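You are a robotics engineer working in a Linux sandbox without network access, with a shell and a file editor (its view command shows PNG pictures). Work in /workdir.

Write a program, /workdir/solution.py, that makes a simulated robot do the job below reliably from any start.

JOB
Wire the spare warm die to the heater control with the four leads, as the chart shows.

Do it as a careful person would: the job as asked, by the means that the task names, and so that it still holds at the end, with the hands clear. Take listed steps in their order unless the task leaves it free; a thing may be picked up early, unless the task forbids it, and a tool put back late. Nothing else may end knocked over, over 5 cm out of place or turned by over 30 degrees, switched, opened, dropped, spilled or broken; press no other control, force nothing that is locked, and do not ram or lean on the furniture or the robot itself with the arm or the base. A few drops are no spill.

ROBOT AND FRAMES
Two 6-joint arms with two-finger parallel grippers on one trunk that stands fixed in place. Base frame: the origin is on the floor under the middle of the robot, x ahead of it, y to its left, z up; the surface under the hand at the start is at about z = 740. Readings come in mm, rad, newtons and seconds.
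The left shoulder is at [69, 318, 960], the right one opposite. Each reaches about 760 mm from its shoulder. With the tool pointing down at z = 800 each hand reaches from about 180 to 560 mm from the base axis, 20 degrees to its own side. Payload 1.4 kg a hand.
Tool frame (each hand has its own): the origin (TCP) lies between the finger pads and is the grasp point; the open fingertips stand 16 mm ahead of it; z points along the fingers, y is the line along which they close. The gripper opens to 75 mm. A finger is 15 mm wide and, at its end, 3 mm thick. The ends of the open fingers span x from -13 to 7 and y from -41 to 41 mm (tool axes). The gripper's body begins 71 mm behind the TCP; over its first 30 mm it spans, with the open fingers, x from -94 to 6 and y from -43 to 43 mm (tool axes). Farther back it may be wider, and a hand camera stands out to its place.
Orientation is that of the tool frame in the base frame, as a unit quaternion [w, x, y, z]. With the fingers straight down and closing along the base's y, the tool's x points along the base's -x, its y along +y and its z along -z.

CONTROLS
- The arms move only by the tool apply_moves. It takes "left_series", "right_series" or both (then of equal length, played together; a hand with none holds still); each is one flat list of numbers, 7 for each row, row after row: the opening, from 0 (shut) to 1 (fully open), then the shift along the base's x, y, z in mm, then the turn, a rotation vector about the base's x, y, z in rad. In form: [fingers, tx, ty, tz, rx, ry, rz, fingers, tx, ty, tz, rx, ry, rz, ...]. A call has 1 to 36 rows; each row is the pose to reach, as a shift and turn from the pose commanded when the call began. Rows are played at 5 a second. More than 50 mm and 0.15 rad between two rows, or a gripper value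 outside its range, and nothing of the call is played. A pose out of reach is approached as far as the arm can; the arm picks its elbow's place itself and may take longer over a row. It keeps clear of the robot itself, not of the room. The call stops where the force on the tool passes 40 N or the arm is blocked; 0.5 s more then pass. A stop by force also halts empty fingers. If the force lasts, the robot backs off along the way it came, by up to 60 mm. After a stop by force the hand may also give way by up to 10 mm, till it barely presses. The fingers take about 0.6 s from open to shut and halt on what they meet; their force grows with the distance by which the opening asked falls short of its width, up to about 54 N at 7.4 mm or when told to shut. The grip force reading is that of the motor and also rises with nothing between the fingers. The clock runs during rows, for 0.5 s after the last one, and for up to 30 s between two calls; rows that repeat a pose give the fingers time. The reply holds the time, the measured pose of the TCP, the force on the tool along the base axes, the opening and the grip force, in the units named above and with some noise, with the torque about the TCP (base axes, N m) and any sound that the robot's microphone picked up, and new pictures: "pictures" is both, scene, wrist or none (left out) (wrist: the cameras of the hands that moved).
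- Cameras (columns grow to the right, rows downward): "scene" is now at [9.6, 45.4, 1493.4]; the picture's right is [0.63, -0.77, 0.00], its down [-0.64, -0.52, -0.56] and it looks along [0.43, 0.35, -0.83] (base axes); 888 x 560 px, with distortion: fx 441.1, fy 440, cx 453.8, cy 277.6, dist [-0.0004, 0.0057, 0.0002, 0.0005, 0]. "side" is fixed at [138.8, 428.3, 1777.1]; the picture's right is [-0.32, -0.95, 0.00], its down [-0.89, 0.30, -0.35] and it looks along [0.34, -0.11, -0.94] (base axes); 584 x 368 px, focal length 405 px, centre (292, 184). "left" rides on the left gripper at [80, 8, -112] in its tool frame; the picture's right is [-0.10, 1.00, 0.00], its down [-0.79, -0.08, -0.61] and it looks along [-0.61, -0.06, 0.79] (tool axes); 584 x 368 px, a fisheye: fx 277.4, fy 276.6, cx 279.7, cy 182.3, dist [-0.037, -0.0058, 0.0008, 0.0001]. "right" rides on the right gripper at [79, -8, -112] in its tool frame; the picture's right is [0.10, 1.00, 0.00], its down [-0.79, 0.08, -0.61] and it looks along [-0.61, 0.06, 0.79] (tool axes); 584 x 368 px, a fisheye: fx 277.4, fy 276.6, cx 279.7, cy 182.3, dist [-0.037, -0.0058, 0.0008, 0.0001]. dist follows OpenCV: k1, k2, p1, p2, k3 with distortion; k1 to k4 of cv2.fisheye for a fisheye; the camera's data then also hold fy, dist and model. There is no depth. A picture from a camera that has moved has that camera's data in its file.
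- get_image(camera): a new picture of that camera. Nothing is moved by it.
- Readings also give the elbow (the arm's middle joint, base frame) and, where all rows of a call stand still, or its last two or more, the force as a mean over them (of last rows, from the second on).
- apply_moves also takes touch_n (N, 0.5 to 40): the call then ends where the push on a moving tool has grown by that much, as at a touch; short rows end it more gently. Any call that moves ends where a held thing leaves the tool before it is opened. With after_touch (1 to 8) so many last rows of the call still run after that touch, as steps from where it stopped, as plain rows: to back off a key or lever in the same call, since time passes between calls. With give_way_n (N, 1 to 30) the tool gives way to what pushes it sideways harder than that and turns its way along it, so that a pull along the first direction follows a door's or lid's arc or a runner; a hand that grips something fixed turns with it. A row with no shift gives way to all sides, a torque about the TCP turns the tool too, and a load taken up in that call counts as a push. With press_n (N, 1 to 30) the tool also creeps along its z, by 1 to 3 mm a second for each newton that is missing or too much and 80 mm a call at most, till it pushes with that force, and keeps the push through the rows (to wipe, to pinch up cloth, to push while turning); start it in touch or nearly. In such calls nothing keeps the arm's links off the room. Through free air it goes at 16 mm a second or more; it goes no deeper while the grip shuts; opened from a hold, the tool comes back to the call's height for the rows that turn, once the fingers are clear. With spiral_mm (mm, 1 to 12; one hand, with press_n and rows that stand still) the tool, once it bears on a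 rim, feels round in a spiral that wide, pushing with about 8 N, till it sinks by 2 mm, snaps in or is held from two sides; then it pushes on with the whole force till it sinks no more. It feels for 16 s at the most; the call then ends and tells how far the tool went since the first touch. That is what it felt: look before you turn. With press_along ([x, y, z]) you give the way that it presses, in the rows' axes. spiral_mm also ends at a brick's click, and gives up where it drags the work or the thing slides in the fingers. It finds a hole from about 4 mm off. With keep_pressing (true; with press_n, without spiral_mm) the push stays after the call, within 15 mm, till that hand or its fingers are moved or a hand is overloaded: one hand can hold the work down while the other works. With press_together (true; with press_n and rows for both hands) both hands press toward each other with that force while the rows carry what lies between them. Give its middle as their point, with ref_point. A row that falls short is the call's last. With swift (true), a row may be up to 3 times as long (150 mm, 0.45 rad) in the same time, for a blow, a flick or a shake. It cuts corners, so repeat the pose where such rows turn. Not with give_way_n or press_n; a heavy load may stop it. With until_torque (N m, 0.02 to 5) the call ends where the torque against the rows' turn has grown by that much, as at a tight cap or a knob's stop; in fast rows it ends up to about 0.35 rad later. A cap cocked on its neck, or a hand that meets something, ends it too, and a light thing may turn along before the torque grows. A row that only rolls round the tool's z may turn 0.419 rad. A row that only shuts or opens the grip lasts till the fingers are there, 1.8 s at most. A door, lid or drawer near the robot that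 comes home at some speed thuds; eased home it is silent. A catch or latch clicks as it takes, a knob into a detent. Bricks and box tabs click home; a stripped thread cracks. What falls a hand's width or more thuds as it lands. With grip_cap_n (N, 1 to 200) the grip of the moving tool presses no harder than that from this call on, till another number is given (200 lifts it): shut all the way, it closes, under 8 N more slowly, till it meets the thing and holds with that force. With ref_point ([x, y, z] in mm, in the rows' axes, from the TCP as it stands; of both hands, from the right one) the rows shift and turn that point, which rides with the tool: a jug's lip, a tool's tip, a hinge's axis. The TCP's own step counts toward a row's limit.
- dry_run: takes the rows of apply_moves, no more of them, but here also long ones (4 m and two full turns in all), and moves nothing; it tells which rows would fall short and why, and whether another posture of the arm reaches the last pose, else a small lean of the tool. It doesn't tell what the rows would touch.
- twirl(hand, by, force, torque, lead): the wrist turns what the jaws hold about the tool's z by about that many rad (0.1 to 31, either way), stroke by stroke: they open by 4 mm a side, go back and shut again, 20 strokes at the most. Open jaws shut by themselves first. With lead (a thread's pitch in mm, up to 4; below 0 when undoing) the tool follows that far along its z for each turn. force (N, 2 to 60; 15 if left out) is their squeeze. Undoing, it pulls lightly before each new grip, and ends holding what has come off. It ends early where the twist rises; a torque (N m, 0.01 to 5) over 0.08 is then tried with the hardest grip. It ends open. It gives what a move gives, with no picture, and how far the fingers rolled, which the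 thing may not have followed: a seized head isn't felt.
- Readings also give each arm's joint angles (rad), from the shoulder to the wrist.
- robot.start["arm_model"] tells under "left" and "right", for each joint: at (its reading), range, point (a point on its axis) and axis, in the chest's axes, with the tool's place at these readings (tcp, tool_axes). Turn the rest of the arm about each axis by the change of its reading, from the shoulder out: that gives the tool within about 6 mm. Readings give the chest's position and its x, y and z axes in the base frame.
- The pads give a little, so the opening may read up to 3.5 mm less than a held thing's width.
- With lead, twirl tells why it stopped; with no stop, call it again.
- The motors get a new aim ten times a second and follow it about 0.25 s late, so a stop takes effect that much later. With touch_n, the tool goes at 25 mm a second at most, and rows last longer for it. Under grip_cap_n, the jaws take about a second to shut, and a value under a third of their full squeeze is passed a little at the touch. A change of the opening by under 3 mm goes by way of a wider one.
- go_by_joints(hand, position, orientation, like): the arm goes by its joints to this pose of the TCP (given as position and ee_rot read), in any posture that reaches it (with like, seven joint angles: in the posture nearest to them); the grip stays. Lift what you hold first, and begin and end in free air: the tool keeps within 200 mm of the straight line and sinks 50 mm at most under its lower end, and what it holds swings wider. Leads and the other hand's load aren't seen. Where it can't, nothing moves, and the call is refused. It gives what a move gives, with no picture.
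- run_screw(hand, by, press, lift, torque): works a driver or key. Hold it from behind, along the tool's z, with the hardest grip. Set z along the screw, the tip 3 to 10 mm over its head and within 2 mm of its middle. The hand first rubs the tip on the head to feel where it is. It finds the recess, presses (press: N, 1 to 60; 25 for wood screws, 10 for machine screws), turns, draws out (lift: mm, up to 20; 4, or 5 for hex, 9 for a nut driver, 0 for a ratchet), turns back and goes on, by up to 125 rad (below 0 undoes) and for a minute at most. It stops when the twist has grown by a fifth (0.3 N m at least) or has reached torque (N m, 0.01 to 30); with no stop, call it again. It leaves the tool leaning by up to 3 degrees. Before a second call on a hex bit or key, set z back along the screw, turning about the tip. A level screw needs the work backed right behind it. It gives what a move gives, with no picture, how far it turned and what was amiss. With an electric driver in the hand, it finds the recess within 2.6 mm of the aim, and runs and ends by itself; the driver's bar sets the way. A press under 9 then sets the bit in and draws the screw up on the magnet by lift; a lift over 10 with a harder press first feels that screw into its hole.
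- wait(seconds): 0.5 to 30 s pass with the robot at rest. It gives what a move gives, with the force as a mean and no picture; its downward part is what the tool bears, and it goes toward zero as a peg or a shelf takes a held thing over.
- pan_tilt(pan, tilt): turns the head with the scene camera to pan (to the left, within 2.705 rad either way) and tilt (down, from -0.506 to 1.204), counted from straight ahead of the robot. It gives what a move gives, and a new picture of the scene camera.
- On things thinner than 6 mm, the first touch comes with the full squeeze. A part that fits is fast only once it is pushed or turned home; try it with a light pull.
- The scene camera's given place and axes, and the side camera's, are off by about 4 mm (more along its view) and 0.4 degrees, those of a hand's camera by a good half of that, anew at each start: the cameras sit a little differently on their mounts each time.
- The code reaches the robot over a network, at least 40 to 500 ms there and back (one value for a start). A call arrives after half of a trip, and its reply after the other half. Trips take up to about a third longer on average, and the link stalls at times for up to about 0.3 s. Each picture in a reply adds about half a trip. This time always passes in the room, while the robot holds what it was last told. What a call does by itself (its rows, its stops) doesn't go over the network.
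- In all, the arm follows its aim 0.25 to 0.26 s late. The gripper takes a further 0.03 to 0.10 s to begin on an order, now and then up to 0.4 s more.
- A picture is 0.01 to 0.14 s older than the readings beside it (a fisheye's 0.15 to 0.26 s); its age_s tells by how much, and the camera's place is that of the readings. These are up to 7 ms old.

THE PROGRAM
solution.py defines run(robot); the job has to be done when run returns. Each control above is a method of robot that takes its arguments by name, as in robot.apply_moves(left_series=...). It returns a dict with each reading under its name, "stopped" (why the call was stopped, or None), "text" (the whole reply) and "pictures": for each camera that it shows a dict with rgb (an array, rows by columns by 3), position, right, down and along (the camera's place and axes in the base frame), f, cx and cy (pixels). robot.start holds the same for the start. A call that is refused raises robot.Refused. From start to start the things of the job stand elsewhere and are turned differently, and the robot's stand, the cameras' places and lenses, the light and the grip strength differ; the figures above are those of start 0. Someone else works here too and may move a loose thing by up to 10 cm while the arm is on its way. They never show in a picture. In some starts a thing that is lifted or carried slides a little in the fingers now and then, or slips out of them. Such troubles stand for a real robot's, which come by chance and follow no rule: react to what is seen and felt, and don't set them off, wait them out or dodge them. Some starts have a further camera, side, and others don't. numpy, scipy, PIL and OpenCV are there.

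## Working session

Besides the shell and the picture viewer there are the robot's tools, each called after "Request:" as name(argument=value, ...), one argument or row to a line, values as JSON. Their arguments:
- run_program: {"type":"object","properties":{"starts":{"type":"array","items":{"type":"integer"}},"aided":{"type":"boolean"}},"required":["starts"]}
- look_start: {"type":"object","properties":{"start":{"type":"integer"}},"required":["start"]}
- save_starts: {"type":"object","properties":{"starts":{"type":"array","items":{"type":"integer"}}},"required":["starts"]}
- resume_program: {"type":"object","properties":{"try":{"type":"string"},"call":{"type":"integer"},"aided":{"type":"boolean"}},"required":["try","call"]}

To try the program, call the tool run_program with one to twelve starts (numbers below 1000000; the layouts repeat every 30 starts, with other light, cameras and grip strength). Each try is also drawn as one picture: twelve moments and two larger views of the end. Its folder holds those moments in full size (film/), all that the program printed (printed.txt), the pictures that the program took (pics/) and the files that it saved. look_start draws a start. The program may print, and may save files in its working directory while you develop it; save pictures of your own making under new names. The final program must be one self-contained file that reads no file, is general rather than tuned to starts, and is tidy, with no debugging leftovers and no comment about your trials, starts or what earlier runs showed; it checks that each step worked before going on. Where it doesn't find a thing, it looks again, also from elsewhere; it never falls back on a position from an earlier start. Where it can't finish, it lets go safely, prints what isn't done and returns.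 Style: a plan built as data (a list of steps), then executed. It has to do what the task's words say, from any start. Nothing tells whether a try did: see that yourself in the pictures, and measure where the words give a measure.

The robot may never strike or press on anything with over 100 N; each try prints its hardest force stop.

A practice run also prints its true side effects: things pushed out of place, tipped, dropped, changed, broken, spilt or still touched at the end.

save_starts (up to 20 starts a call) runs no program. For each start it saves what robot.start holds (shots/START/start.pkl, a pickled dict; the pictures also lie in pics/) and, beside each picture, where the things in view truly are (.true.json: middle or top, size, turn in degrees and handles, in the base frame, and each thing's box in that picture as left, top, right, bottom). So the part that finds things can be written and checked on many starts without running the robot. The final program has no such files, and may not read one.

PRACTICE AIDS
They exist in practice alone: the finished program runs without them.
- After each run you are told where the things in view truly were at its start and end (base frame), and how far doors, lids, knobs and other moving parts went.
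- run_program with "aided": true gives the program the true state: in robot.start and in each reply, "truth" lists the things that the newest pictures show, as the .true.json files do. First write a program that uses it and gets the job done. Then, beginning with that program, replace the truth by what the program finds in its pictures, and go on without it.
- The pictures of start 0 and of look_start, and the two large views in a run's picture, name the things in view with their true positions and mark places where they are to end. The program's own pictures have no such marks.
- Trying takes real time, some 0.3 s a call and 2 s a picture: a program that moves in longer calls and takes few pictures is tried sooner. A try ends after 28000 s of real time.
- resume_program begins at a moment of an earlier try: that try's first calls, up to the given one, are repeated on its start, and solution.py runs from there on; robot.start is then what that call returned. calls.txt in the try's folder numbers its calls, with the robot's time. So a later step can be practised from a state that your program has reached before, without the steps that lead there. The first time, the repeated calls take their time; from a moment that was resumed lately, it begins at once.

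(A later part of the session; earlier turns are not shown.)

```bash
cd /workdir; cat src/h_skills.py
```

```text
# ---------------------------------------------------------------- the work

# Poses in the rig's frame from which the hand looks for a lead: x, y, z, then yaw, pitch and roll in degrees.
SEARCH_STANDS = [(-150, 0, 200, 90, 0, 0), (-150, 0, 200, -90, 0, 0), (-130, 250, 200, 70, 0, 0), (-130, -200, 200, -70, 0, 0),
                 (20, 0, 220, 90, 0, 0), (20, 0, 220, -90, 0, 0)]
HEAD_TURNS = [(0, 0.95), (0.1, 1.1), (-0.25, 0.9), (0.3, 0.85), (-0.1, 0.7)]  # pan away from the boxes, and tilt
PIN_OFFSETS = [(0, 0), (0, 2.5), (0, -2.5), (2.5, 0), (-2.5, 0)]  # aside and up, for one try after another
HOME_GAP = 5.0
DARINGS = (1.6, 1.6, 3.2, 9, 9)  # for one round through the leads after another
MOST_MOVES = 60


class Job:
    """The robot's skills. Each checks its result and raises Setback if it did not work."""

    def __init__(self, robot):
        self.robot = robot
        self.arms = [Arm(robot, side) for side in ("left", "right")]
        self.arm = self.rig = self.wiring = self.plan = self.holding = None
        self.unsure, self.fresh = set(), False
        self.floor = 1.0  # how much sooner than reckoned the fingertips meet the bench

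    # ------------------------------------------------------------ moving

    @staticmethod
    def rest_pose(arm):
        return arm.tool_at(np.array([1.8 * np.sign(arm.shoulder[1]), 0.2, 1.45, 1.35, 0, 0]))

    def stand(self, x, y, z, *angles):
        """A looking pose; None if the hand cannot stand there."""
        tool = self.rig @ tool_pose((x, y, z), *np.multiply(angles, DEG))
        return tool if self.plan.room(tool) > 0.1 and self.plan.clearance(tool, hand_points(20)) > 30 else None

    def travel(self, goal, load=NO_LOAD, height=95.0, opening=None, look=False, tolerance=15.0, onward=()):
        """Move to goal, if the robot's own body allows the poses that are to follow it."""
        arm = self.arm
        points = np.r_[hand_points(round(max(arm.width, opening or 0))), load]
        for margin in (20, 35, 55):
            route = self.plan.route(goal, points, height, margin)
            if arm.can_follow(np.array([*route, *onward])):
                break
            debug("route refused", margin)  #D
        else:
            if onward:
                raise Setback("the robot's own body is in the way")
        reply = arm.play(arm.order(route), opening, look=look)
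        if not reply["stopped"] and np.linalg.norm(arm.tool[:3, 3] - goal[:3, 3]) > tolerance / 2:
            debug("   off", arm.tool[:3, 3] - goal[:3, 3])  #D
            reply = arm.play([arm.order(goal)], look=look)
        if reply["stopped"] or np.linalg.norm(arm.tool[:3, 3] - goal[:3, 3]) > tolerance:
            self.fresh = False
            raise Setback("the arm did not get where it was sent")
        return reply

    def clear_view(self):
        for arm in self.arms:
            raised = shifted(arm.tool, Z * max(0, BENCH + 250 - arm.tool[2, 3]))
            if arm.play(arm.order(arm.sweep(raised, self.rest_pose(arm))), opening=20)["stopped"]:
                raise Setback(f"the {arm.side} arm was stopped on its way aside")

    def park(self):
        if np.linalg.norm(self.arm.tool[:3, 3] - self.rest_pose(self.arm)[:3, 3]) > 50:
            self.travel(self.rest_pose(self.arm), height=130, tolerance=50)

    # ------------------------------------------------------------ looking

    def head_view(self, pan, tilt):
        return View(self.robot.pan_tilt(pan=float(pan), tilt=float(tilt))["pictures"]["scene"])

    def bench_view(self, pan=0.0, tilt=0.95):
        return self.head_view(np.angle(spot(carry(self.rig, -60 * X))) + pan, tilt)

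    def find_boxes(self):
        for pan, tilt in [(0.5, 0.95), (0, 0.95), (-0.5, 0.95), (0.9, 1.05), (0.3, 0.7)]:
            self.rig, match = find_rig(self.head_view(pan, tilt), 550 * np.array([np.cos(pan), np.sin(pan), 0]))
            if match > 0.5:
                debug("rig", self.rig[:2, 3], yaw_of(self.rig) / DEG, match)  #D
                self.arm = self.arms[int(self.rig[1, 3] < 0)]
                return
        raise Setback("the heater control and the die holder were not found")

    def read_wiring(self):
        for pan, tilt in HEAD_TURNS:
            self.wiring = read_chart(self.bench_view(pan, tilt))
            if self.wiring:
                debug("chart", pan, tilt, self.wiring)  #D
                self.plan = Planner(self.arm, self.rig, self.wiring)
                return
        raise Setback("the chart could not be read")

    def calibrate(self):
        """Look at the fronts from several poses to learn the arm's errors."""
        arm = self.arm
        for tool in self.plan.looking_poses(11):
            view = arm.view(self.travel(tool, height=110, look=True))
            known = len(arm.sightings) > 2
            match = match_fronts(view, self.rig, arm.tool[:3, 3], (6, 2 * DEG) if known else (15, 4 * DEG), 16 if known else 36)
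            debug("  calib", _local(self, tool), match and (len(match[1]), round(np.abs(view.project(match[1]) - match[2]).mean(), 1)))  #D
            if match:
                arm.learn(view, *match[1:])
        debug("errors", arm.errors[:6] / DEG, arm.errors[6:12], arm.errors[12:] / DEG)  #D
        if len(arm.sightings) < 4:
            raise Setback("the hand's camera did not find the sockets")
        self.plan.approaches = {socket: self.plan.best_approach(colour, socket) for colour in self.wiring for socket in self.wiring[colour]}

    def sight_fronts(self, reply):
        """The hand's picture, and the rig's frame as it shows there."""
        view = self.arm.view(reply)
        match = match_fronts(view, self.rig, self.arm.tool[:3, 3], (3, 0.15 * DEG), 10)
        debug("NOFRONTS") if not match else 0  #D
        return view, view.pose @ inverse(match[0]) @ self.rig if match else self.rig

    def see_leads(self, view):
        self.plan.leads = find_leads(view, self.rig, {colour: self.filled(colour) for colour in self.wiring})

    def survey(self, pan=0.0, tilt=0.95):
        """Find the leads, and note the sockets that do not look as they should."""
        self.park()
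        view = self.bench_view(pan, tilt)
        self.see_leads(view)
        self.fresh = True
        SPY.note("survey", (self.rig, self.arm.errors, set(self.plan.seated), list(self.plan.tried), self.wiring))  #D
        debug("survey", {colour: (len(lead.plugs), len(lead.cable)) for colour, lead in self.plan.leads.items()})  #D
        for colour, sockets in self.wiring.items():
            for socket in self.plan.seated.intersection(sockets):
                gap = find_gap(view, self.rig, socket, colour)
                if gap is None or gap > HOME_GAP + 2:
                    self.unsure.add(socket)

    def search(self, colour):
        """Look for a lead from other places, until something can be done with it."""
        for pan, tilt in HEAD_TURNS[1:3]:
            self.survey(pan, tilt)
            move = self.plan.next_move(colour)
            if move:
                return move
        for stand in SEARCH_STANDS:
            tool = self.stand(*stand)
            if tool is not None:
                self.see_leads(self.arm.view(self.travel(tool, look=True)))
                move = self.plan.next_move(colour)
                if move:
                    return move
        return None

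    def find_target(self, view, grip, reach):
        """Move the grip's target to where this picture shows it."""
        place, yaw, found = np.r_[grip.target[:2, 3], BENCH + grip.radius], yaw_of(grip.target), None
        if grip.on_plug:
            plug, score = search_plug(view, grip.colour, place, reach, yaw + np.arange(-30, 31, 10) * DEG)
            fits = [fit_plug(view, grip.colour, plug @ pose(abs(roll) * 4 * Z, about(X, roll)), np.r_[6, 3, 2.5, 4 * DEG, 1.5 * DEG, 6 * DEG])
                    for roll in (0, 0.5, -0.5)]
            debug("     fits", [round(fit[1], 2) for fit in fits])  #D
            plug, share = max(fits, key=lambda fit: fit[1] + 0.15 * (fit is fits[0]))
            debug("     plug seen", plug[:3, 3] - place, round(wrap(yaw_of(plug) - yaw) / DEG), round(score, 2), round(share, 2))  #D
            if score > 0.55 and share > 0.4:
                found = flat_pose(*plug[:3, 3], yaw_of(plug))
        else:
            paint, points = bench_map(view, view.paint(grip.colour), CABLE_RADIUS, place, (reach + 12, reach + 12), 1, yaw)
            cable = cable_points(paint, points, 1, 3)
            if len(cable):
                x, y, along = cable[np.abs(spot(cable) - spot(place)).argmin()]
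                debug("     cable seen", np.r_[x, y] - place[:2], round(wrap(2 * (along - yaw)) / 2 / DEG))  #D
                if np.cos(2 * (along - yaw)) > 0:
                    found = flat_pose(x, y, place[2], yaw + wrap(2 * (along - yaw)) / 2)
        if found is None:
            self.fresh = False
            raise Setback(f"the {grip.colour} lead is not where it was")
        grip.target[:] = found
        if self.plan.clearance(grip.tool(), grip.skin) < 3 or self.plan.room(grip.tool()) < 0.03:
            raise Setback(f"there is no room for the hand at the {grip.colour} lead")

    # ------------------------------------------------------------ picking up and laying down

    def shut(self, grip, look=False):
        arm = self.arm
        self.holding = grip
        reply = arm.play([arm.aim], opening=0, hold=4, touching=True, look=look)
        debug("     shut", arm.width)  #D
        self.check_hold()
        return reply

    def check_hold(self):
        low, high = (11.5, 15.5 + 12 * abs(self.holding.roll)) if self.holding.on_plug else (1.2, 5.5)
        if not low < self.arm.width < high:
            raise Setback(f"the {self.holding.colour} lead is not properly in the fingers")

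    def release(self):
        """Open the fingers and lift them away."""
        arm = self.arm
        arm.play([arm.aim], opening=max(PLUG_OPENING if self.holding.on_plug else CABLE_OPENING, arm.width + 8), hold=2, touching=True)
        self.holding, across = None, arm.tool[:3, 1]
        arm.play([arm.order(shifted(arm.tool, 32 * (Z - across * across[2])))], step=15)

    def take(self, grip, look=False):
        """Close the fingers on the grip's target. Gives the last reply."""
        arm = self.arm
        self.find_target(arm.view(self.travel(grip.tool(45), opening=grip.opening, look=True, onward=[grip.tool()])), grip, 20)
        self.find_target(arm.view(arm.play([arm.order(grip.tool(lift)) for lift in (35, 19)], step=15, look=True)), grip, 8)
        self.fresh = False
        arm.play([arm.order(grip.tool(17 if grip.on_plug else 9))], step=15)
        arm.play([arm.order(grip.tool(self.floor + 3)), arm.order(grip.tool(self.floor), -Z * (2.5 + 6 * abs(grip.roll)))], step=8, touching=True)
        self.floor = (self.floor + np.clip(arm.loaded_tool[2, 3] - grip.tool()[2, 3] - 1, 0, 4)) / 2
        debug("     down", grip.target[:3, :3].T @ (arm.loaded_tool[:3, 3] - grip.tool()[:3, 3]))  #D
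        return self.shut(grip, look)

    def lay(self, there):
        self.travel(there.tool(12), height=50, tolerance=40)
        self.check_hold()
        self.arm.play([self.arm.order(there.tool(self.floor + 2))], step=8, touching=True)
        self.release()

    def let_go(self):
        """Lay down whatever is in the fingers."""
        grip, arm = self.holding, self.arm
        if grip is None:
            return
        try:
            if grip.on_plug and not grip.backward and arm.width > 8 and arm.tool[2, 3] > BENCH + 35:
                self.lay(self.plan.plug_rest(grip, arm.tool @ held_pose(grip.hold)))
        except Setback as setback:
            print("Setback:", setback)
        if self.holding:
            low = shifted(arm.tool, Z * min(0, BENCH + 22 - arm.tool[2, 3]))
            if arm.width > 1 and self.plan.clearance(low, grip.skin) > 5:
                arm.play([arm.order(low)], step=15, touching=True)
            self.release()

    # ------------------------------------------------------------ plugging in

    def refit(self, view, grip, held):
        """The plug's pose in the fingers, as this picture shows it."""
        guess, reaches = self.arm.tool @ held, (8, 5, 3, 2, 1.5)
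        seen, share = fit_plug(view, grip.colour, guess, np.r_[1.5, 1, 3, [0.3 * DEG] * 3], reaches)
        tipped, _ = fit_plug(view, grip.colour, guess, np.r_[4, 1.5, 4, DEG, 6 * DEG, DEG], reaches)
        shift, _ = difference(inverse(self.arm.tool) @ seen, held_pose(grip.hold))
        tilt = turn_vector(inverse(guess) @ tipped)[1]
        debug("     refit", (inverse(guess) @ seen)[:3, 3], round(tilt / DEG, 1), round(share, 2))  #D
        if share < 0.35 or np.linalg.norm(shift) > 8 or not -9 * DEG < tilt < 5 * DEG:
            raise Setback(f"the {grip.colour} plug has slid in the fingers")
        return pose(carry(inverse(self.arm.tool), seen[:3, 3]), held[:3, :3])

    def push_home(self, approach, rig, held):
        """Push the held plug in, ever harder where it sticks, until it snaps; else draw it out. Gives "fast", "out" or "stuck"."""
        arm, force, steer = self.arm, 0.0, np.zeros(3)

        def place():
            """Of the pin's tip, from where it belongs."""
            return carry(inverse(socket_pose(rig, approach.socket)) @ arm.loaded_tool @ held, approach.tip) - approach.tip

        def push(onward, newtons):
            before = place()[0]
            goal = approach.plug(shifted(rig, rig[:3, :3] @ steer), max(-before - onward, -3)) @ inverse(held)
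            arm.play([arm.order(goal, rig[:3, 0] * newtons, carry(held, approach.tip))], step=9, touching=True)
            debug("      push", newtons, place(), steer[1:], true_plug(self.holding.colour, arm.tool[:3, 3]))  #D
            self.check_hold()
            return place()[0] - before

        arm.snapped = False
        for _ in range(40):
            depth = approach.pin + place()[0]
            if arm.snapped or force > (22 if depth > 5 else 16 if approach.pin < 15 else 8):
                break
            if depth < 8:
                steer[1:] = np.clip(steer[1:] - 0.6 * place()[1:], -7, 7)
            gain = push(4, force)
            force = max(0, force + (3 if gain < 1.5 else -2 if gain > 5 else 0))
        if arm.snapped:
            push(3, min(force + 2, 15))
            push(-2, 0)
            return "fast"
        force, steer[1:] = 0.0, 0
        push(0, 0)
        for _ in range(25):
            if -place()[0] > approach.standoff - 3:
                return "out"
            force = force + 3 if push(-6, -force) > -1.5 else force / 2
            if force > 13:
                break
        push(2, 0)
        return "stuck"

    def plug_in(self, grip, socket):
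        """Take a plug from the bench and seat it."""
        arm, colour, approach = self.arm, grip.colour, self.plan.approaches[socket]
        view, meant = arm.view(self.take(grip, look=True)), held_pose(grip.hold)
        guess = arm.tool @ pose(carry(inverse(arm.loaded_tool), grip.target[:3, 3]) * (1, 0, 1), meant[:3, :3])
        plug, share = fit_plug(view, colour, guess, np.r_[1.5, 2, 1.5, [0.3 * DEG] * 3])
        held = pose(carry(inverse(arm.tool), plug[:3, 3]), meant[:3, :3])
        debug("     held", (inverse(meant) @ held)[:3, 3], round(share, 2), "roll", round(approach.roll / DEG))  #D
        if share < 0.35 or np.linalg.norm(held[:3, 3] - meant[:3, 3]) > 8:
            raise Setback(f"the {colour} plug does not sit well in the fingers")
        load = carry(held, np.outer((-BODY[0] - BOOT, BODY[0], BODY[0] + PIN[colour]), X) - BODY[2] * Z)
        reply = self.travel(approach.plug(self.rig, approach.standoff) @ inverse(held), load, height=75, look=True)
        for offset in PIN_OFFSETS:
            self.check_hold()
            view, rig = self.sight_fronts(reply)
            reply, held, rig = None, self.refit(view, grip, held), shifted(rig, rig[:3, 1:3] @ offset)
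            for gap in ((approach.standoff + approach.pin + 3) / 2, approach.pin + 3):
                arm.play([arm.order(approach.plug(rig, gap) @ inverse(held))], step=15)
            self.unsure.add(socket)
            outcome = self.push_home(approach, rig, held)
            if outcome == "stuck":
                self.release()
                raise Setback(f"the {colour} plug sticks in {socket}")
            self.unsure.discard(socket)
            if outcome == "fast":
                self.plan.seated.add(socket)
                self.release()
                return
        raise Setback(f"the {colour} plug did not go into {socket}")

    def inspect(self, colour, socket):
        """Look at a doubtful socket from near, and push a plug home that is only partly in."""
        arm, approach = self.arm, self.plan.approaches[socket]
        was_seated, self.fresh = socket in self.plan.seated, False
        self.plan.seated.discard(socket)
        held = held_pose(approach.hold)

        def hand(rig, gap, lift):
            return approach.plug(rig, gap) @ pose(Z * lift) @ inverse(held)

        view, rig = self.sight_fronts(self.travel(hand(self.rig, 5, 40), opening=PLUG_OPENING, look=True))
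        gap = find_gap(view, rig, socket, colour)
        if gap is not None and not (was_seated and gap < HOME_GAP):
            for lift in (28, 18, 0):
                arm.play([arm.order(hand(rig, max(gap, 0), lift))], step=10)
            self.shut(Grip(colour, socket_pose(rig, socket, gap), hold=approach.hold))
            if self.push_home(approach, rig, held) == "out":
                gap = None
                self.let_go()
            else:
                self.release()
        self.unsure.discard(socket)
        if gap is not None:
            self.plan.seated.add(socket)

    def advance(self, colour):
        """Do the next thing that this lead needs. Tells whether anything could be done."""
        doubtful = sorted(self.unsure.intersection(self.wiring[colour]))
        if doubtful:
            self.inspect(colour, doubtful[0])
            return True
        move = self.plan.next_move(colour) or self.plan.daring == DARINGS[-1] and self.search(colour)
        if not move:
            return False
        grip, goal = move
        describe(self, grip, goal)  #D
        self.plan.tried.append((colour, grip.on_plug, spot(grip.target[:3, 3])))
        if goal in SOCKETS:
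            self.plug_in(grip, goal)
        else:
            self.take(grip)
            self.lay(goal)
        return True

    def filled(self, colour):
        return self.plan.seated.intersection(self.wiring[colour]) - self.unsure

    def connect(self, colour, daring):
        """Work on a lead until both its ends are seen to be seated."""
        self.plan.daring = daring
        for attempt in range(8, -1, -1):
            try:
                if not self.fresh:
                    self.survey()
                if len(self.filled(colour)) == 2:
                    return
                if not attempt or len(self.plan.tried) >= MOST_MOVES or not self.advance(colour):
                    break
            except Setback as setback:
                print("Setback:", setback)
                self.let_go()
        raise Setback("it is put off")
```

```bash
cd /workdir; cat src/g_cell.py src/i_run.py
```

```text
# ---------------------------------------------------------------- planning

ROBOT_BOXES = [((-200, -415, 700), (152, 415, 868)), ((15, 255, 850), (105, 345, 1080)), ((15, -345, 850), (105, -255, 1080))]
# The hand's pitch, and how far a plug's middle lies ahead of the TCP, so that the hand stays above the boxes while the plug goes home.
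HOLDS = [(37 * DEG, 10.0), (30 * DEG, 16.0)]
PLUG_OPENING, CABLE_OPENING = 25.0, 15.0
STIFF_LENGTH = 85.0  # so much of a lead follows the fingers like a rod
NO_LOAD = np.zeros((0, 3))


def held_pose(hold):
    """A plug that is held in this way, in the tool's frame."""
    return inverse(tool_pose((-hold[1], 0, 12), 0, hold[0]))


class Approach:
    """A way into a socket: the hold, the roll about the pin, and how far before the front the pin's tip is aimed.

    Where the robot's body is near, the plug comes in swung aside about its tip, and straightens as it enters.
    """

    def __init__(self, colour, socket, hold, roll, spare, swing):
        self.socket, self.hold, self.roll, self.swing = socket, hold, roll, swing
        self.pin, self.standoff, self.tip = PIN[colour], PIN[colour] + spare, X * (BODY[0] + PIN[colour])

    def plug(self, rig, gap):
        """The plug's pose while its body stands this far from the front."""
        swung = about(Z, self.swing * ramp(gap, self.pin - 8, self.pin))
        return socket_pose(rig, self.socket, gap) @ pose(self.tip, swung) @ pose(-self.tip, about(X, self.roll))


def lying(place, yaw, radius):
    return flat_pose(place.real, place.imag, BENCH + radius, yaw)


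class Grip:
    """A way to take a plug, or the cable, from the bench.

    The hand leans along the target's x, or against it, and is rolled about that line. It may stand askew: the fingers square a plug up.
    """

    def __init__(self, colour, target, on_plug=True, hold=HOLDS[0], roll=0.0, skew=0.0, backward=False):
        self.colour, self.target, self.on_plug, self.hold, self.roll, self.backward = colour, target, on_plug, hold, roll, backward
        self.opening, self.radius = (PLUG_OPENING + 22 * abs(skew), BODY[2]) if on_plug else (CABLE_OPENING, CABLE_RADIUS)
        self.skin = hand_points(round(self.opening))
        self.effort = 1.2 * abs(roll) + 6 * roll ** 2 * (not on_plug) + 0.4 * abs(skew) + 1.2 * skew ** 2
        self.yaw = skew + np.pi * backward
        tool, up = tool_pose(-hold[1] * X, 0, hold[0], roll), about(X, roll) @ Z
        lowest = carry(tool, self.skin[:4])[:, 2].min()
        self.offset = flat_pose(0, 0, 0, self.yaw) @ shifted(tool, -up * (self.radius + lowest) / up[2])

    def tool(self, lift=0.0):
        """The hand's pose with the fingertips this far above the bench."""
        return shifted(self.target @ self.offset, Z * lift)

    def moved(self, place, yaw):
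        """The same hold, upright, with the target at another place on the bench."""
        return Grip(self.colour, lying(place, yaw, self.radius), self.on_plug, self.hold, backward=self.backward)


def plugging_grips(colour, target, hold):
    """The grips from which a plug can go straight into a socket."""
    return [Grip(colour, target, True, hold, roll * DEG, skew * DEG) for roll in (0, -13, 13) for skew in (0, -12, 12, -24, 24, -35, 35)]


def moving_grips(colour, target, on_plug, backward):
    """The grips by which a plug or the cable can be laid elsewhere."""
    rolls, skews = ((0, -12, 12, -23, 23), (0, -25, 25)) if on_plug else ((0, -8, 8, -15, 15, -23, 23), (0,))
    return [Grip(colour, target, on_plug, (pitch * DEG, (0.27 if on_plug else 0.2) * pitch), roll * DEG, skew * DEG, backward)
            for pitch in (15, 0, 35) for roll in rolls for skew in skews if abs(roll) < 20 or pitch < 20]


def length_of(path):
    return np.abs(np.diff(path)).sum()


def drag(path, places):
    """Where the far end of a long piece of lead gets to, and its heading, when the near end is pulled to places."""
    run = np.r_[0, np.cumsum(np.abs(np.diff(path)))]
    nodes = np.interp(np.linspace(0, run[-1], int(run[-1] / 50) + 2), run, path)
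    points = np.tile(nodes[:, None], len(places))
    for share in np.linspace(0, 1, 13)[1:]:
        points[0] = nodes[0] + share * (places - nodes[0])
        for k, link in enumerate(np.abs(np.diff(nodes))):
            way = points[k + 1] - points[k]
            points[k + 1] = points[k] + way * link / np.maximum(np.abs(way), link)
    return points[-1], np.angle(points[-1] - points[-2])


def swing(path, places, turns):
    """The same for a stiff piece that is also turned."""
    return places + (path[-1] - path[0]) * np.exp(1j * turns), np.angle(path[-1] - path[-2]) + turns


def foresee(path, places, turns):
    """The same for any piece once it is let go, with the doubt (0 to 1) of it. The cable behind a stiff piece springs it partly back."""
    along = np.angle(path[-1] - path[0])
    if length_of(path) > STIFF_LENGTH:
        ends, headings = drag(path, places)
        return ends, headings, ramp(np.abs(ends - path[-1]), 0, 25)
    behind, _ = drag(path[0] - np.exp(1j * along) * np.array([0, 90]), places)
    tension = wrap(np.angle(places - behind) - along - turns)
    return *swing(path, places, turns + 0.45 * tension), np.minimum(length_of(path) / 200 + np.abs(tension) / 4, 1)


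class Planner:
    """What is known of the bench, and the choice of grips and routes."""

    FIELD = np.arange(-400, 301, 20.0), np.arange(-640, 641, 32.0), np.arange(0, 360, 15) * DEG  # plug poses in the rig's frame

    def __init__(self, arm, rig, wiring):
        self.arm, self.rig, self.wiring = arm, rig, wiring
        self.leads, self.approaches, self.seated, self.tried = {}, {}, set(), []
        self.daring = np.inf  # how much hindrance is put up with

    def local(self, places):
        return (places - spot(self.rig[:3, 3])) * np.exp(-1j * yaw_of(self.rig))

    def open_bench(self, local):
        """Which places in the rig's frame lie before the boxes and in plain view."""
        ahead = (local * np.exp(1j * yaw_of(self.rig))).real + self.rig[0, 3]
        return (local.real > BENCH_EDGE + 30) & (local.real < -60) & (np.abs(local.imag) < 450) & (ahead > 225)

    def rig_clearance(self, tool, points):
        """The least distance of points of the tool from the rig, its plugs and the chart."""
        return box_distance(carry(inverse(self.rig) @ tool, points), RIG_BOXES + [CHART_BOX] + plug_boxes(self.seated)).min(axis=-1)

    def body_clearance(self, tool, points):
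        """The same for the robot's body."""
        return box_distance(carry(self.arm.order(tool), points), ROBOT_BOXES).min(axis=-1)

    def clearance(self, tool, points):
        return np.minimum(self.rig_clearance(tool, points), self.body_clearance(tool, points) - 3)

    def room(self, tool):
        return joint_room(self.arm.read_joints(tool))

    # ------------------------------------------------------------ routes

    def danger(self, route, points, margin):
        """By how much a route falls short of the room that the hand and the joints should have."""
        lacks = np.maximum([14 - self.rig_clearance(route, points), margin - self.body_clearance(route, points), 300 * (0.04 - self.room(route))], 0)
        return (lacks.max(axis=1) + lacks.mean(axis=1)).sum()

    def raised(self, tool, level, points, margin):
        """The best pose at a level above the tool's, and the cost of the way there."""
        rise = Z * max(0, level - tool[2, 3])
        ways = [shifted(tool, np.linspace(0, rise + aside, 5)) for aside in (0, -35 * self.rig[:3, 0], 40 * X)]
        costs = [self.danger(way, points, margin) / 2 + 2 * (way is not ways[0]) for way in ways]
        return ways[np.argmin(costs)][-1], min(costs)

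    def route(self, goal, points, height, margin):
        """A way from the hand's pose up, across and down to goal: low, direct, and clear of the rig and the robot's body."""
        arm, best = self.arm, (np.inf, None)
        for lift in (0, 30, 70, 120, 180):
            (first, up), (last, down) = (self.raised(end, BENCH + height + lift, points, margin) for end in (arm.tool, goal))
            swept = arm.sweep(first, last)
            straight = pose(np.linspace(first[:3, 3], last[:3, 3], len(swept)), swept[:, :3, :3])
            for bulge, route in itertools.product((0, 0.15, -0.15, 0.35, -0.35), (straight, swept)):
                cost = up + down + lift / 15 + 25 * abs(bulge)
                if cost < best[0]:
                    route = shifted(route, (route[:, :3, 3] - arm.shoulder) * np.outer(np.sin(np.linspace(0, np.pi, len(route))), (bulge, bulge, 0)))
                    cost += self.danger(route, points, margin) + max(0, BENCH + height - 20 - route[:, 2, 3].min())
                    best = min(best, (cost, route), key=lambda option: option[0])
        debug("route risk", round(best[0], 1)) if best[0] > 12 else 0  #D
        return np.r_[best[1], [goal]]

    def looking_poses(self, count):
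        """Easy poses, as unlike each other as may be, from which the hand's camera sees the sockets."""
        stands = np.array(list(itertools.product((-120, -80, -170), (-60, 20, -140, 100, -220), (120, 80), (0, 35, -35, 70, -70), (35, 15), (0, 20, -20))))
        tools = tool_pose(stands[:, :3], *stands[:, 3:].T * DEG)
        rays = np.array([(0, y, SOCKET_HEIGHT) for y in SOCKETS.values()]) - carry(tools, [CAMERA_PLACE])
        ranges = np.linalg.norm(rays, axis=-1)
        seen = (rays @ tools[:, :3, :3] @ CAMERA_AXIS > 0.75 * ranges) & (rays[..., 0] > 0.55 * ranges) & (ranges < 330)
        tools = self.rig @ tools[seen.sum(axis=1) >= 3]
        tools = tools[(self.room(tools) > 0.15) & (self.clearance(tools, hand_points(20)) > 30)]
        joints, chosen = self.arm.joints(tools) * (1.5, 1.5, 1.5, 1, 1, 0.5), [0]
        while len(chosen) < min(count, len(tools)):
            chosen.append(np.linalg.norm(joints[:, None] - joints[chosen], axis=2).min(axis=1).argmax())
        return tools[chosen[:1] + sorted(chosen[1:], key=lambda index: joints[index, 0] - 3 * joints[index, 5])]

    def best_approach(self, colour, socket):
        """The way of holding a plug that leaves the hand most room, from before the socket to home."""
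        best = np.inf, None
        for hold, roll, spare, swing in itertools.product(HOLDS, np.arange(-30, 31, 5) * DEG, (12, 8), np.array([0, 3, 6]) * DEG):
            cost = abs(roll) + 0.4 * (hold != HOLDS[0]) + (12 - spare) / 20 + 6 * swing
            if cost < best[0]:
                approach = Approach(colour, socket, hold, roll, spare, swing)
                tools = np.array([approach.plug(self.rig, gap) for gap in (approach.standoff, approach.pin, 0)]) @ inverse(held_pose(hold))
                cost += (max(0, 0.3 - self.room(tools).min()) * 6 + max(0, 10 - self.body_clearance(tools, hand_points(14)).min()) / 6
                         + max(0, 3 - self.rig_clearance(tools[-1], hand_points(14, 12))) / 2)
                best = min(best, (cost, approach), key=lambda option: option[0])
        debug("approach", socket, round(best[0], 2), best[1].hold[1], round(best[1].roll / DEG), best[1].standoff, round(best[1].swing / DEG))  #D
        return best[1]

    # ------------------------------------------------------------ grips

    def strain(self, grip):
        """What speaks against a grip at each of its targets: zero where it is easy, infinite where it cannot be done."""
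        tools = grip.tool().reshape(-1, 4, 4)
        room, free = self.room(tools), np.zeros(len(tools))
        within = room > 0.08
        if within.any():
            room[within] = np.minimum(room[within], self.room(shifted(tools[within], 45 * Z)))
            free[within] = self.clearance(tools[within], grip.skin)
        return np.where((room > 0.08) & (free > 8), grip.effort + ramp(room, 0.25, 0.08) / 2 + ramp(free, 20, 8), np.inf)

    def hindrance(self, grip, with_pin=False):
        """What speaks against a grip because other cable lies where the fingers come down, or on the pin; and earlier tries there."""
        place, least = spot(grip.target[:3, 3]), 50.0
        for colour, lead in self.leads.items():
            near = (lead.outline - place) * np.exp(-1j * yaw_of(grip.target))
            foreign = (colour != grip.colour) | (np.abs(near.imag) > 7 + 0.5 * np.abs(near.real))
            zones = [(near * np.exp(-1j * grip.yaw), 13, grip.opening / 2 + 3)]
            zones += [(near - BODY[0] - PIN[grip.colour] / 2, PIN[grip.colour] / 2 + 3, 3)] * with_pin
            for places, length, width in zones:
                gaps = np.maximum(np.abs(places.real) - length, np.abs(places.imag) - width) - lead.radii
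                least = gaps[foreign].min(initial=least)
        tries = sum(colour == grip.colour and on_plug == grip.on_plug and abs(before - place) < 15 for colour, on_plug, before in self.tried)
        hindrance = np.interp(least, (-8, -2, 0, 6), (5, 2.5, 0.8, 0)) + 1.2 * tries
        return hindrance if hindrance < self.daring else np.inf

    def plug_move(self, colour):
        """The best grip from which a loose plug can go straight into a socket, and that socket; None if there is none."""
        lead, best = self.leads[colour], (2.2, None)
        for plug in lead.plugs:
            to_left = (self.local(spot(plug[:3, 3])) - self.local(lead.outline.mean())).imag
            socket = max(set(self.wiring[colour]) - self.seated, key=lambda name: SOCKETS[name] * to_left)
            for grip in plugging_grips(colour, plug, self.approaches[socket].hold):
                cost = self.strain(grip)[0] + self.hindrance(grip, True)
                if cost < best[0]:
                    best = cost, (grip, socket)
                    grip.info = round(cost, 2), round(self.hindrance(grip, True), 2)  #D
        return best[1]

    # ------------------------------------------------------------ laying a lead elsewhere

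    def work_left(self):
        """For each pose of a plug on the bench, about how many moves it needs before it can be plugged in."""
        x, y, yaw = np.meshgrid(*self.FIELD, indexing="ij")
        open_bench = self.open_bench(x + 1j * y)
        plugs, work = self.rig @ flat_pose(x[open_bench], y[open_bench], BODY[2], yaw[open_bench]), np.full(x.shape, np.inf)
        direct = [self.strain(grip) for grip in plugging_grips(None, plugs, HOLDS[0])]
        movable = [self.strain(grip) for backward in (False, True) for grip in moving_grips(None, plugs, True, backward) if grip.effort < 0.3]
        work[open_bench] = np.minimum(0.6 * np.min(direct, axis=0), 1.2 + 0.4 * np.min(movable, axis=0))
        way = ndimage.distance_transform_edt(np.tile(work > 0.5, 3), sampling=(20, 32, 15))
        return np.tile(np.minimum(work, 2) + 0.4 * (wrap(yaw) / np.pi) ** 2, 3) + way / 200

    def outlooks(self):
        """The same where the plug's pose is foreseen well, and where only roughly."""
        return [ndimage.gaussian_filter(self.work_left, spread, mode="nearest") for spread in ((0.6, 0.4, 1), (1.4, 0.9, 3))]

    def outlook(self, colour, places, yaws, doubt=0.0):
        """What speaks against a plug coming to lie at these poses; with full doubt they are only roughly foreseen."""
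        (xs, ys, turns), local = self.FIELD, self.local(places)
        cells = [(local.real - xs[0]) / 20, (local.imag - ys[0]) / 32, len(turns) * (1 + (yaws - yaw_of(self.rig)) / (2 * np.pi) % 1)]
        sure, rough = (ndimage.map_coordinates(field, cells, order=1, mode="nearest") for field in self.outlooks)
        others = np.concatenate([lead.outline for name, lead in self.leads.items() if name != colour] + [[np.inf]])
        crowded = np.mean([ramp(np.abs((places + ahead * np.exp(1j * yaws))[:, None] - others).min(axis=1), 42, 14) for ahead in (-5, 20)], axis=0)
        return (1 - doubt) * (sure + 0.8 * crowded) + doubt * (rough + 0.4 * crowded + 0.25)

    def anchors(self, colour):
        """Where the cable leaves the seated plugs of a lead."""
        return [spot(carry(socket_pose(self.rig, name), -X * (BODY[0] + BOOT))) for name in self.wiring[colour] if name in self.seated]

    def destinations(self, colour, slack, turns):
        """Places in front of the boxes to which a point of a lead can be taken, slack being its way to a seated end; each with each turn."""
        places = spot(carry(self.rig, [(x, y, 0) for x in range(-250, -60, 20) for y in range(-420, 421, 30) if self.open_bench(np.array(x + 1j * y))]))
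        for anchor in self.anchors(colour):
            places = places[np.abs(places - anchor) < slack]
        return (axis.ravel() for axis in np.meshgrid(places, turns))

    def plug_rest(self, grip, held_at):
        """A grip that lays a held plug down where it is easy to take again."""
        places, turns = self.destinations(grip.colour, CABLE_LENGTH - 80, np.arange(-90, 91, 15) * DEG)
        yaws = yaw_of(held_at) + turns
        best = np.argmin(self.outlook(grip.colour, places, yaws) + np.abs(places - spot(held_at[:3, 3])) / 500 + np.abs(turns) / 4
                         + self.strain(grip.moved(places, yaws)))
        return grip.moved(places[best], yaws[best])

    def loose_ends(self, colour):
        """For each loose end, the path to its plug from each point of the cable. The place of an unseen plug is guessed."""
        lead, ends = self.leads[colour], []
        boots = [spot(carry(plug, -X * (BODY[0] + BOOT))) for plug in lead.plugs]
        for plug, boot in zip(lead.plugs, boots):
            ends.append([np.r_[path, spot(plug[:3, 3])] for path in lead.trace(boot)])
        known = boots + self.anchors(colour)
        while len(known) < 2 and len(lead.spots) > 1:
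            origin = known[0] if known else max(lead.trace(lead.spots[0]), key=length_of)[0]
            longest = max(lead.trace(origin), key=lambda path: length_of(path) * (np.abs(np.diff(path[:-1])).max(initial=0) < 90))
            way = longest[0] - longest[min(3, len(longest) - 1)]
            missing = np.clip(CABLE_LENGTH - length_of(longest), 0, CABLE_LENGTH if boots or self.anchors(colour) else 60)
            beyond = longest[0] + (missing + BOOT + BODY[0]) * np.exp(1j * np.angle(way))
            ends.append([np.r_[path, beyond] for path in lead.trace(longest[0] + 0.1 * way)])
            known.append(longest[0])
        return ends

    def holds(self, colour):
        """The grips by which a lead may be moved, the best first: each with its cost and its paths to the loose ends."""
        lead, ends, found = self.leads[colour], self.loose_ends(colour), []
        if not len(lead.spots) or not ends:
            return found
        on_cable = [(lying(place, along, CABLE_RADIUS), paths) for place, along, paths in zip(lead.spots, lead.cable[:, 2], zip(*ends))
                    if min(map(length_of, paths)) > BOOT + BODY[0] + 14 and all(abs(place - anchor) > 110 for anchor in self.anchors(colour))]
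        on_plugs = []
        for own, plug in enumerate(lead.plugs):
            place, nearest = spot(plug[:3, 3]), np.argmin([length_of(path) for path in ends[own]])
            on_plugs.append((plug, [spot(carry(plug, [0 * X, X])) if end == own else np.r_[place, paths[nearest]] for end, paths in enumerate(ends)]))
        for (on_plug, targets), backward in itertools.product(((False, on_cable), (True, on_plugs)), (False, True)):
            if targets:
                styles = moving_grips(colour, np.array([target for target, _ in targets]), on_plug, backward)
                costs = np.array([self.strain(grip) + abs(grip.hold[0] - 15 * DEG) / 3 for grip in styles])
                for (target, paths), cost, style in zip(targets, costs.min(axis=0), costs.argmin(axis=0)):
                    grip = copy.copy(styles[style])
                    grip.target, path = target, min(paths, key=length_of)
                    doubt = length_of(path) / 400 + np.abs(np.diff(path[:-1])).max(initial=9) / 100
                    found.append((cost + self.hindrance(grip) + doubt, grip, paths))
        return sorted((item for item in found if item[0] < np.inf), key=lambda item: item[0])

    def best_move(self, grip, paths):
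        """Where to take a gripped lead so that its plugs come to lie well: the cost, and the grip there."""
        start, nearest = spot(grip.target[:3, 3]), min(map(length_of, paths))
        turns = np.arange(-120, 121, 15) * DEG if nearest < STIFF_LENGTH else np.arange(-45, 46, 15) * DEG
        places, turns = self.destinations(grip.colour, CABLE_LENGTH + BOOT + BODY[0] - nearest - 45, turns)
        if not len(places):
            return np.inf, None
        there = grip.moved(places, yaw_of(grip.target) + turns)
        change = self.arm.read_joints(there.tool()) - self.arm.read_joints(grip.tool())
        line = self.local(np.linspace(start, places, 20))
        costs = (self.strain(there) / 2 + np.abs(places - start) / 400 + np.abs(turns) / 5
                 + 3 * ((line.real > 0) & (np.abs(line.imag) < 255))[2:].any(axis=0))
        for colour, lead in self.leads.items():
            crossings = self.leads[grip.colour].spots[np.abs(self.leads[grip.colour].spots[:, None] - lead.spots).min(axis=1, initial=99) < 12]
            if len(self.anchors(colour)) == 2 and len(crossings):
                span = sum(np.abs(places - anchor) for anchor in self.anchors(colour)) - np.abs(crossings - start).min()
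                costs += 3 * ramp(span, CABLE_LENGTH - 30, CABLE_LENGTH + 40)
        costs[np.abs(change[:, 0] - change[:, 5] - turns) > np.pi / 2] = np.inf
        places, turns, costs = (values[costs < np.inf] for values in (places, turns, costs))
        if not len(places):
            return np.inf, None
        idle = 1
        expected = []  #D
        for path in paths:
            ends, headings, doubt = foresee(path, places, turns)
            stays = ramp(np.abs(ends - path[-1] + 30 * (np.exp(1j * headings) - np.exp(1j * np.angle(path[-1] - path[-2])))), 45, 15)
            costs += 2 * np.maximum(self.outlook(grip.colour, ends, headings, doubt), 1.5 * stays)
            idle = np.minimum(idle, stays)
            if length_of(path) > STIFF_LENGTH:
                costs += 1.5 * np.maximum(((places - start) * np.exp(-1j * np.angle(path[-1] - start))).real, 0) / length_of(path)
            if length_of(path) < 220:
                costs += 2 * ramp(self.local(swing(path, places, turns)[0]).real, BENCH_EDGE + 45, BENCH_EDGE)
            expected.append((length_of(path), ends, headings))  #D
        costs += 2 * idle
        best = costs.argmin()
        there = grip.moved(places[best], yaw_of(grip.target) + turns[best])
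        there.expected = [(ends[best], headings[best]) for _, ends, headings in sorted(expected, key=lambda item: item[0])]  #D
        return costs[best], there

    def relay(self, colour):
        """The grips, before and after, that best bring the loose ends of a lead to hand; None if there are none."""
        best, taken = (np.inf, None), []
        for cost, grip, paths in self.holds(colour):
            place, yaw = spot(grip.target[:3, 3]), yaw_of(grip.target) + grip.yaw
            if len(taken) < 20 and all(abs(place - other) > 25 or abs(wrap(yaw - heading)) > 2 for other, heading in taken):
                taken.append((place, yaw))
                more, there = self.best_move(grip, paths)
                if cost + more < best[0]:
                    best = cost + more, (grip, there)
                    grip.info = round(cost, 2), round(more, 2), [round(length_of(path)) for path in paths]  #D
        return best[1]

    def next_move(self, colour):
        """A grip on a plug and its socket, or some grip and where to take it; None if nothing can be done."""
        ends = [paths[0][-1] for paths in self.loose_ends(colour) if paths]
        buried = len(ends) > 1 and self.local(np.array(ends)).real.max() > 40
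        return buried and self.relay(colour) or self.plug_move(colour) or self.relay(colour)


# ---------------------------------------------------------------- the plan

def wiring_steps(job):
    """Both ends of each lead, beginning with the lead that lies nearest to the boxes. Later rounds see to what had to be put off."""

    def nearness(colour):
        places = job.plan.local(job.plan.leads[colour].outline)
        return places.real.mean() if len(places) else np.inf

    return [(f"plug in the {colour} lead", job.connect, (colour, daring))
            for daring in DARINGS for colour in sorted(job.wiring, key=nearness, reverse=True)]


def execute(steps):
    """Do the steps in their order. Gives those that failed."""
    failed = []
    for title, action, arguments in steps:
        try:
            action(*arguments)
        except Setback as setback:
            print(f"Could not {title}: {setback}")
            failed.append(title)
    return failed


def run(robot):
    job = Job(robot)
    preparation = [("move the arms out of the view", job.clear_view, ()), ("find the boxes", job.find_boxes, ()),
                   ("read the chart", job.read_wiring, ()), ("calibrate the hand", job.calibrate, ()), ("find the leads", job.survey, ())]
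    for step in preparation:
        if execute([step]) and execute([step]):
            print("Not done: no lead is plugged in.")
            return
    execute(wiring_steps(job) + [("let go", job.let_go, ()), ("take the hand away", job.park, ())])
    missing = [f"{colour} in {socket}" for colour, sockets in job.wiring.items() for socket in sockets
               if socket not in job.plan.seated - job.unsure]
    print("Not done: " + ", ".join(missing) if missing else "All four leads are plugged in as the chart shows.")
```

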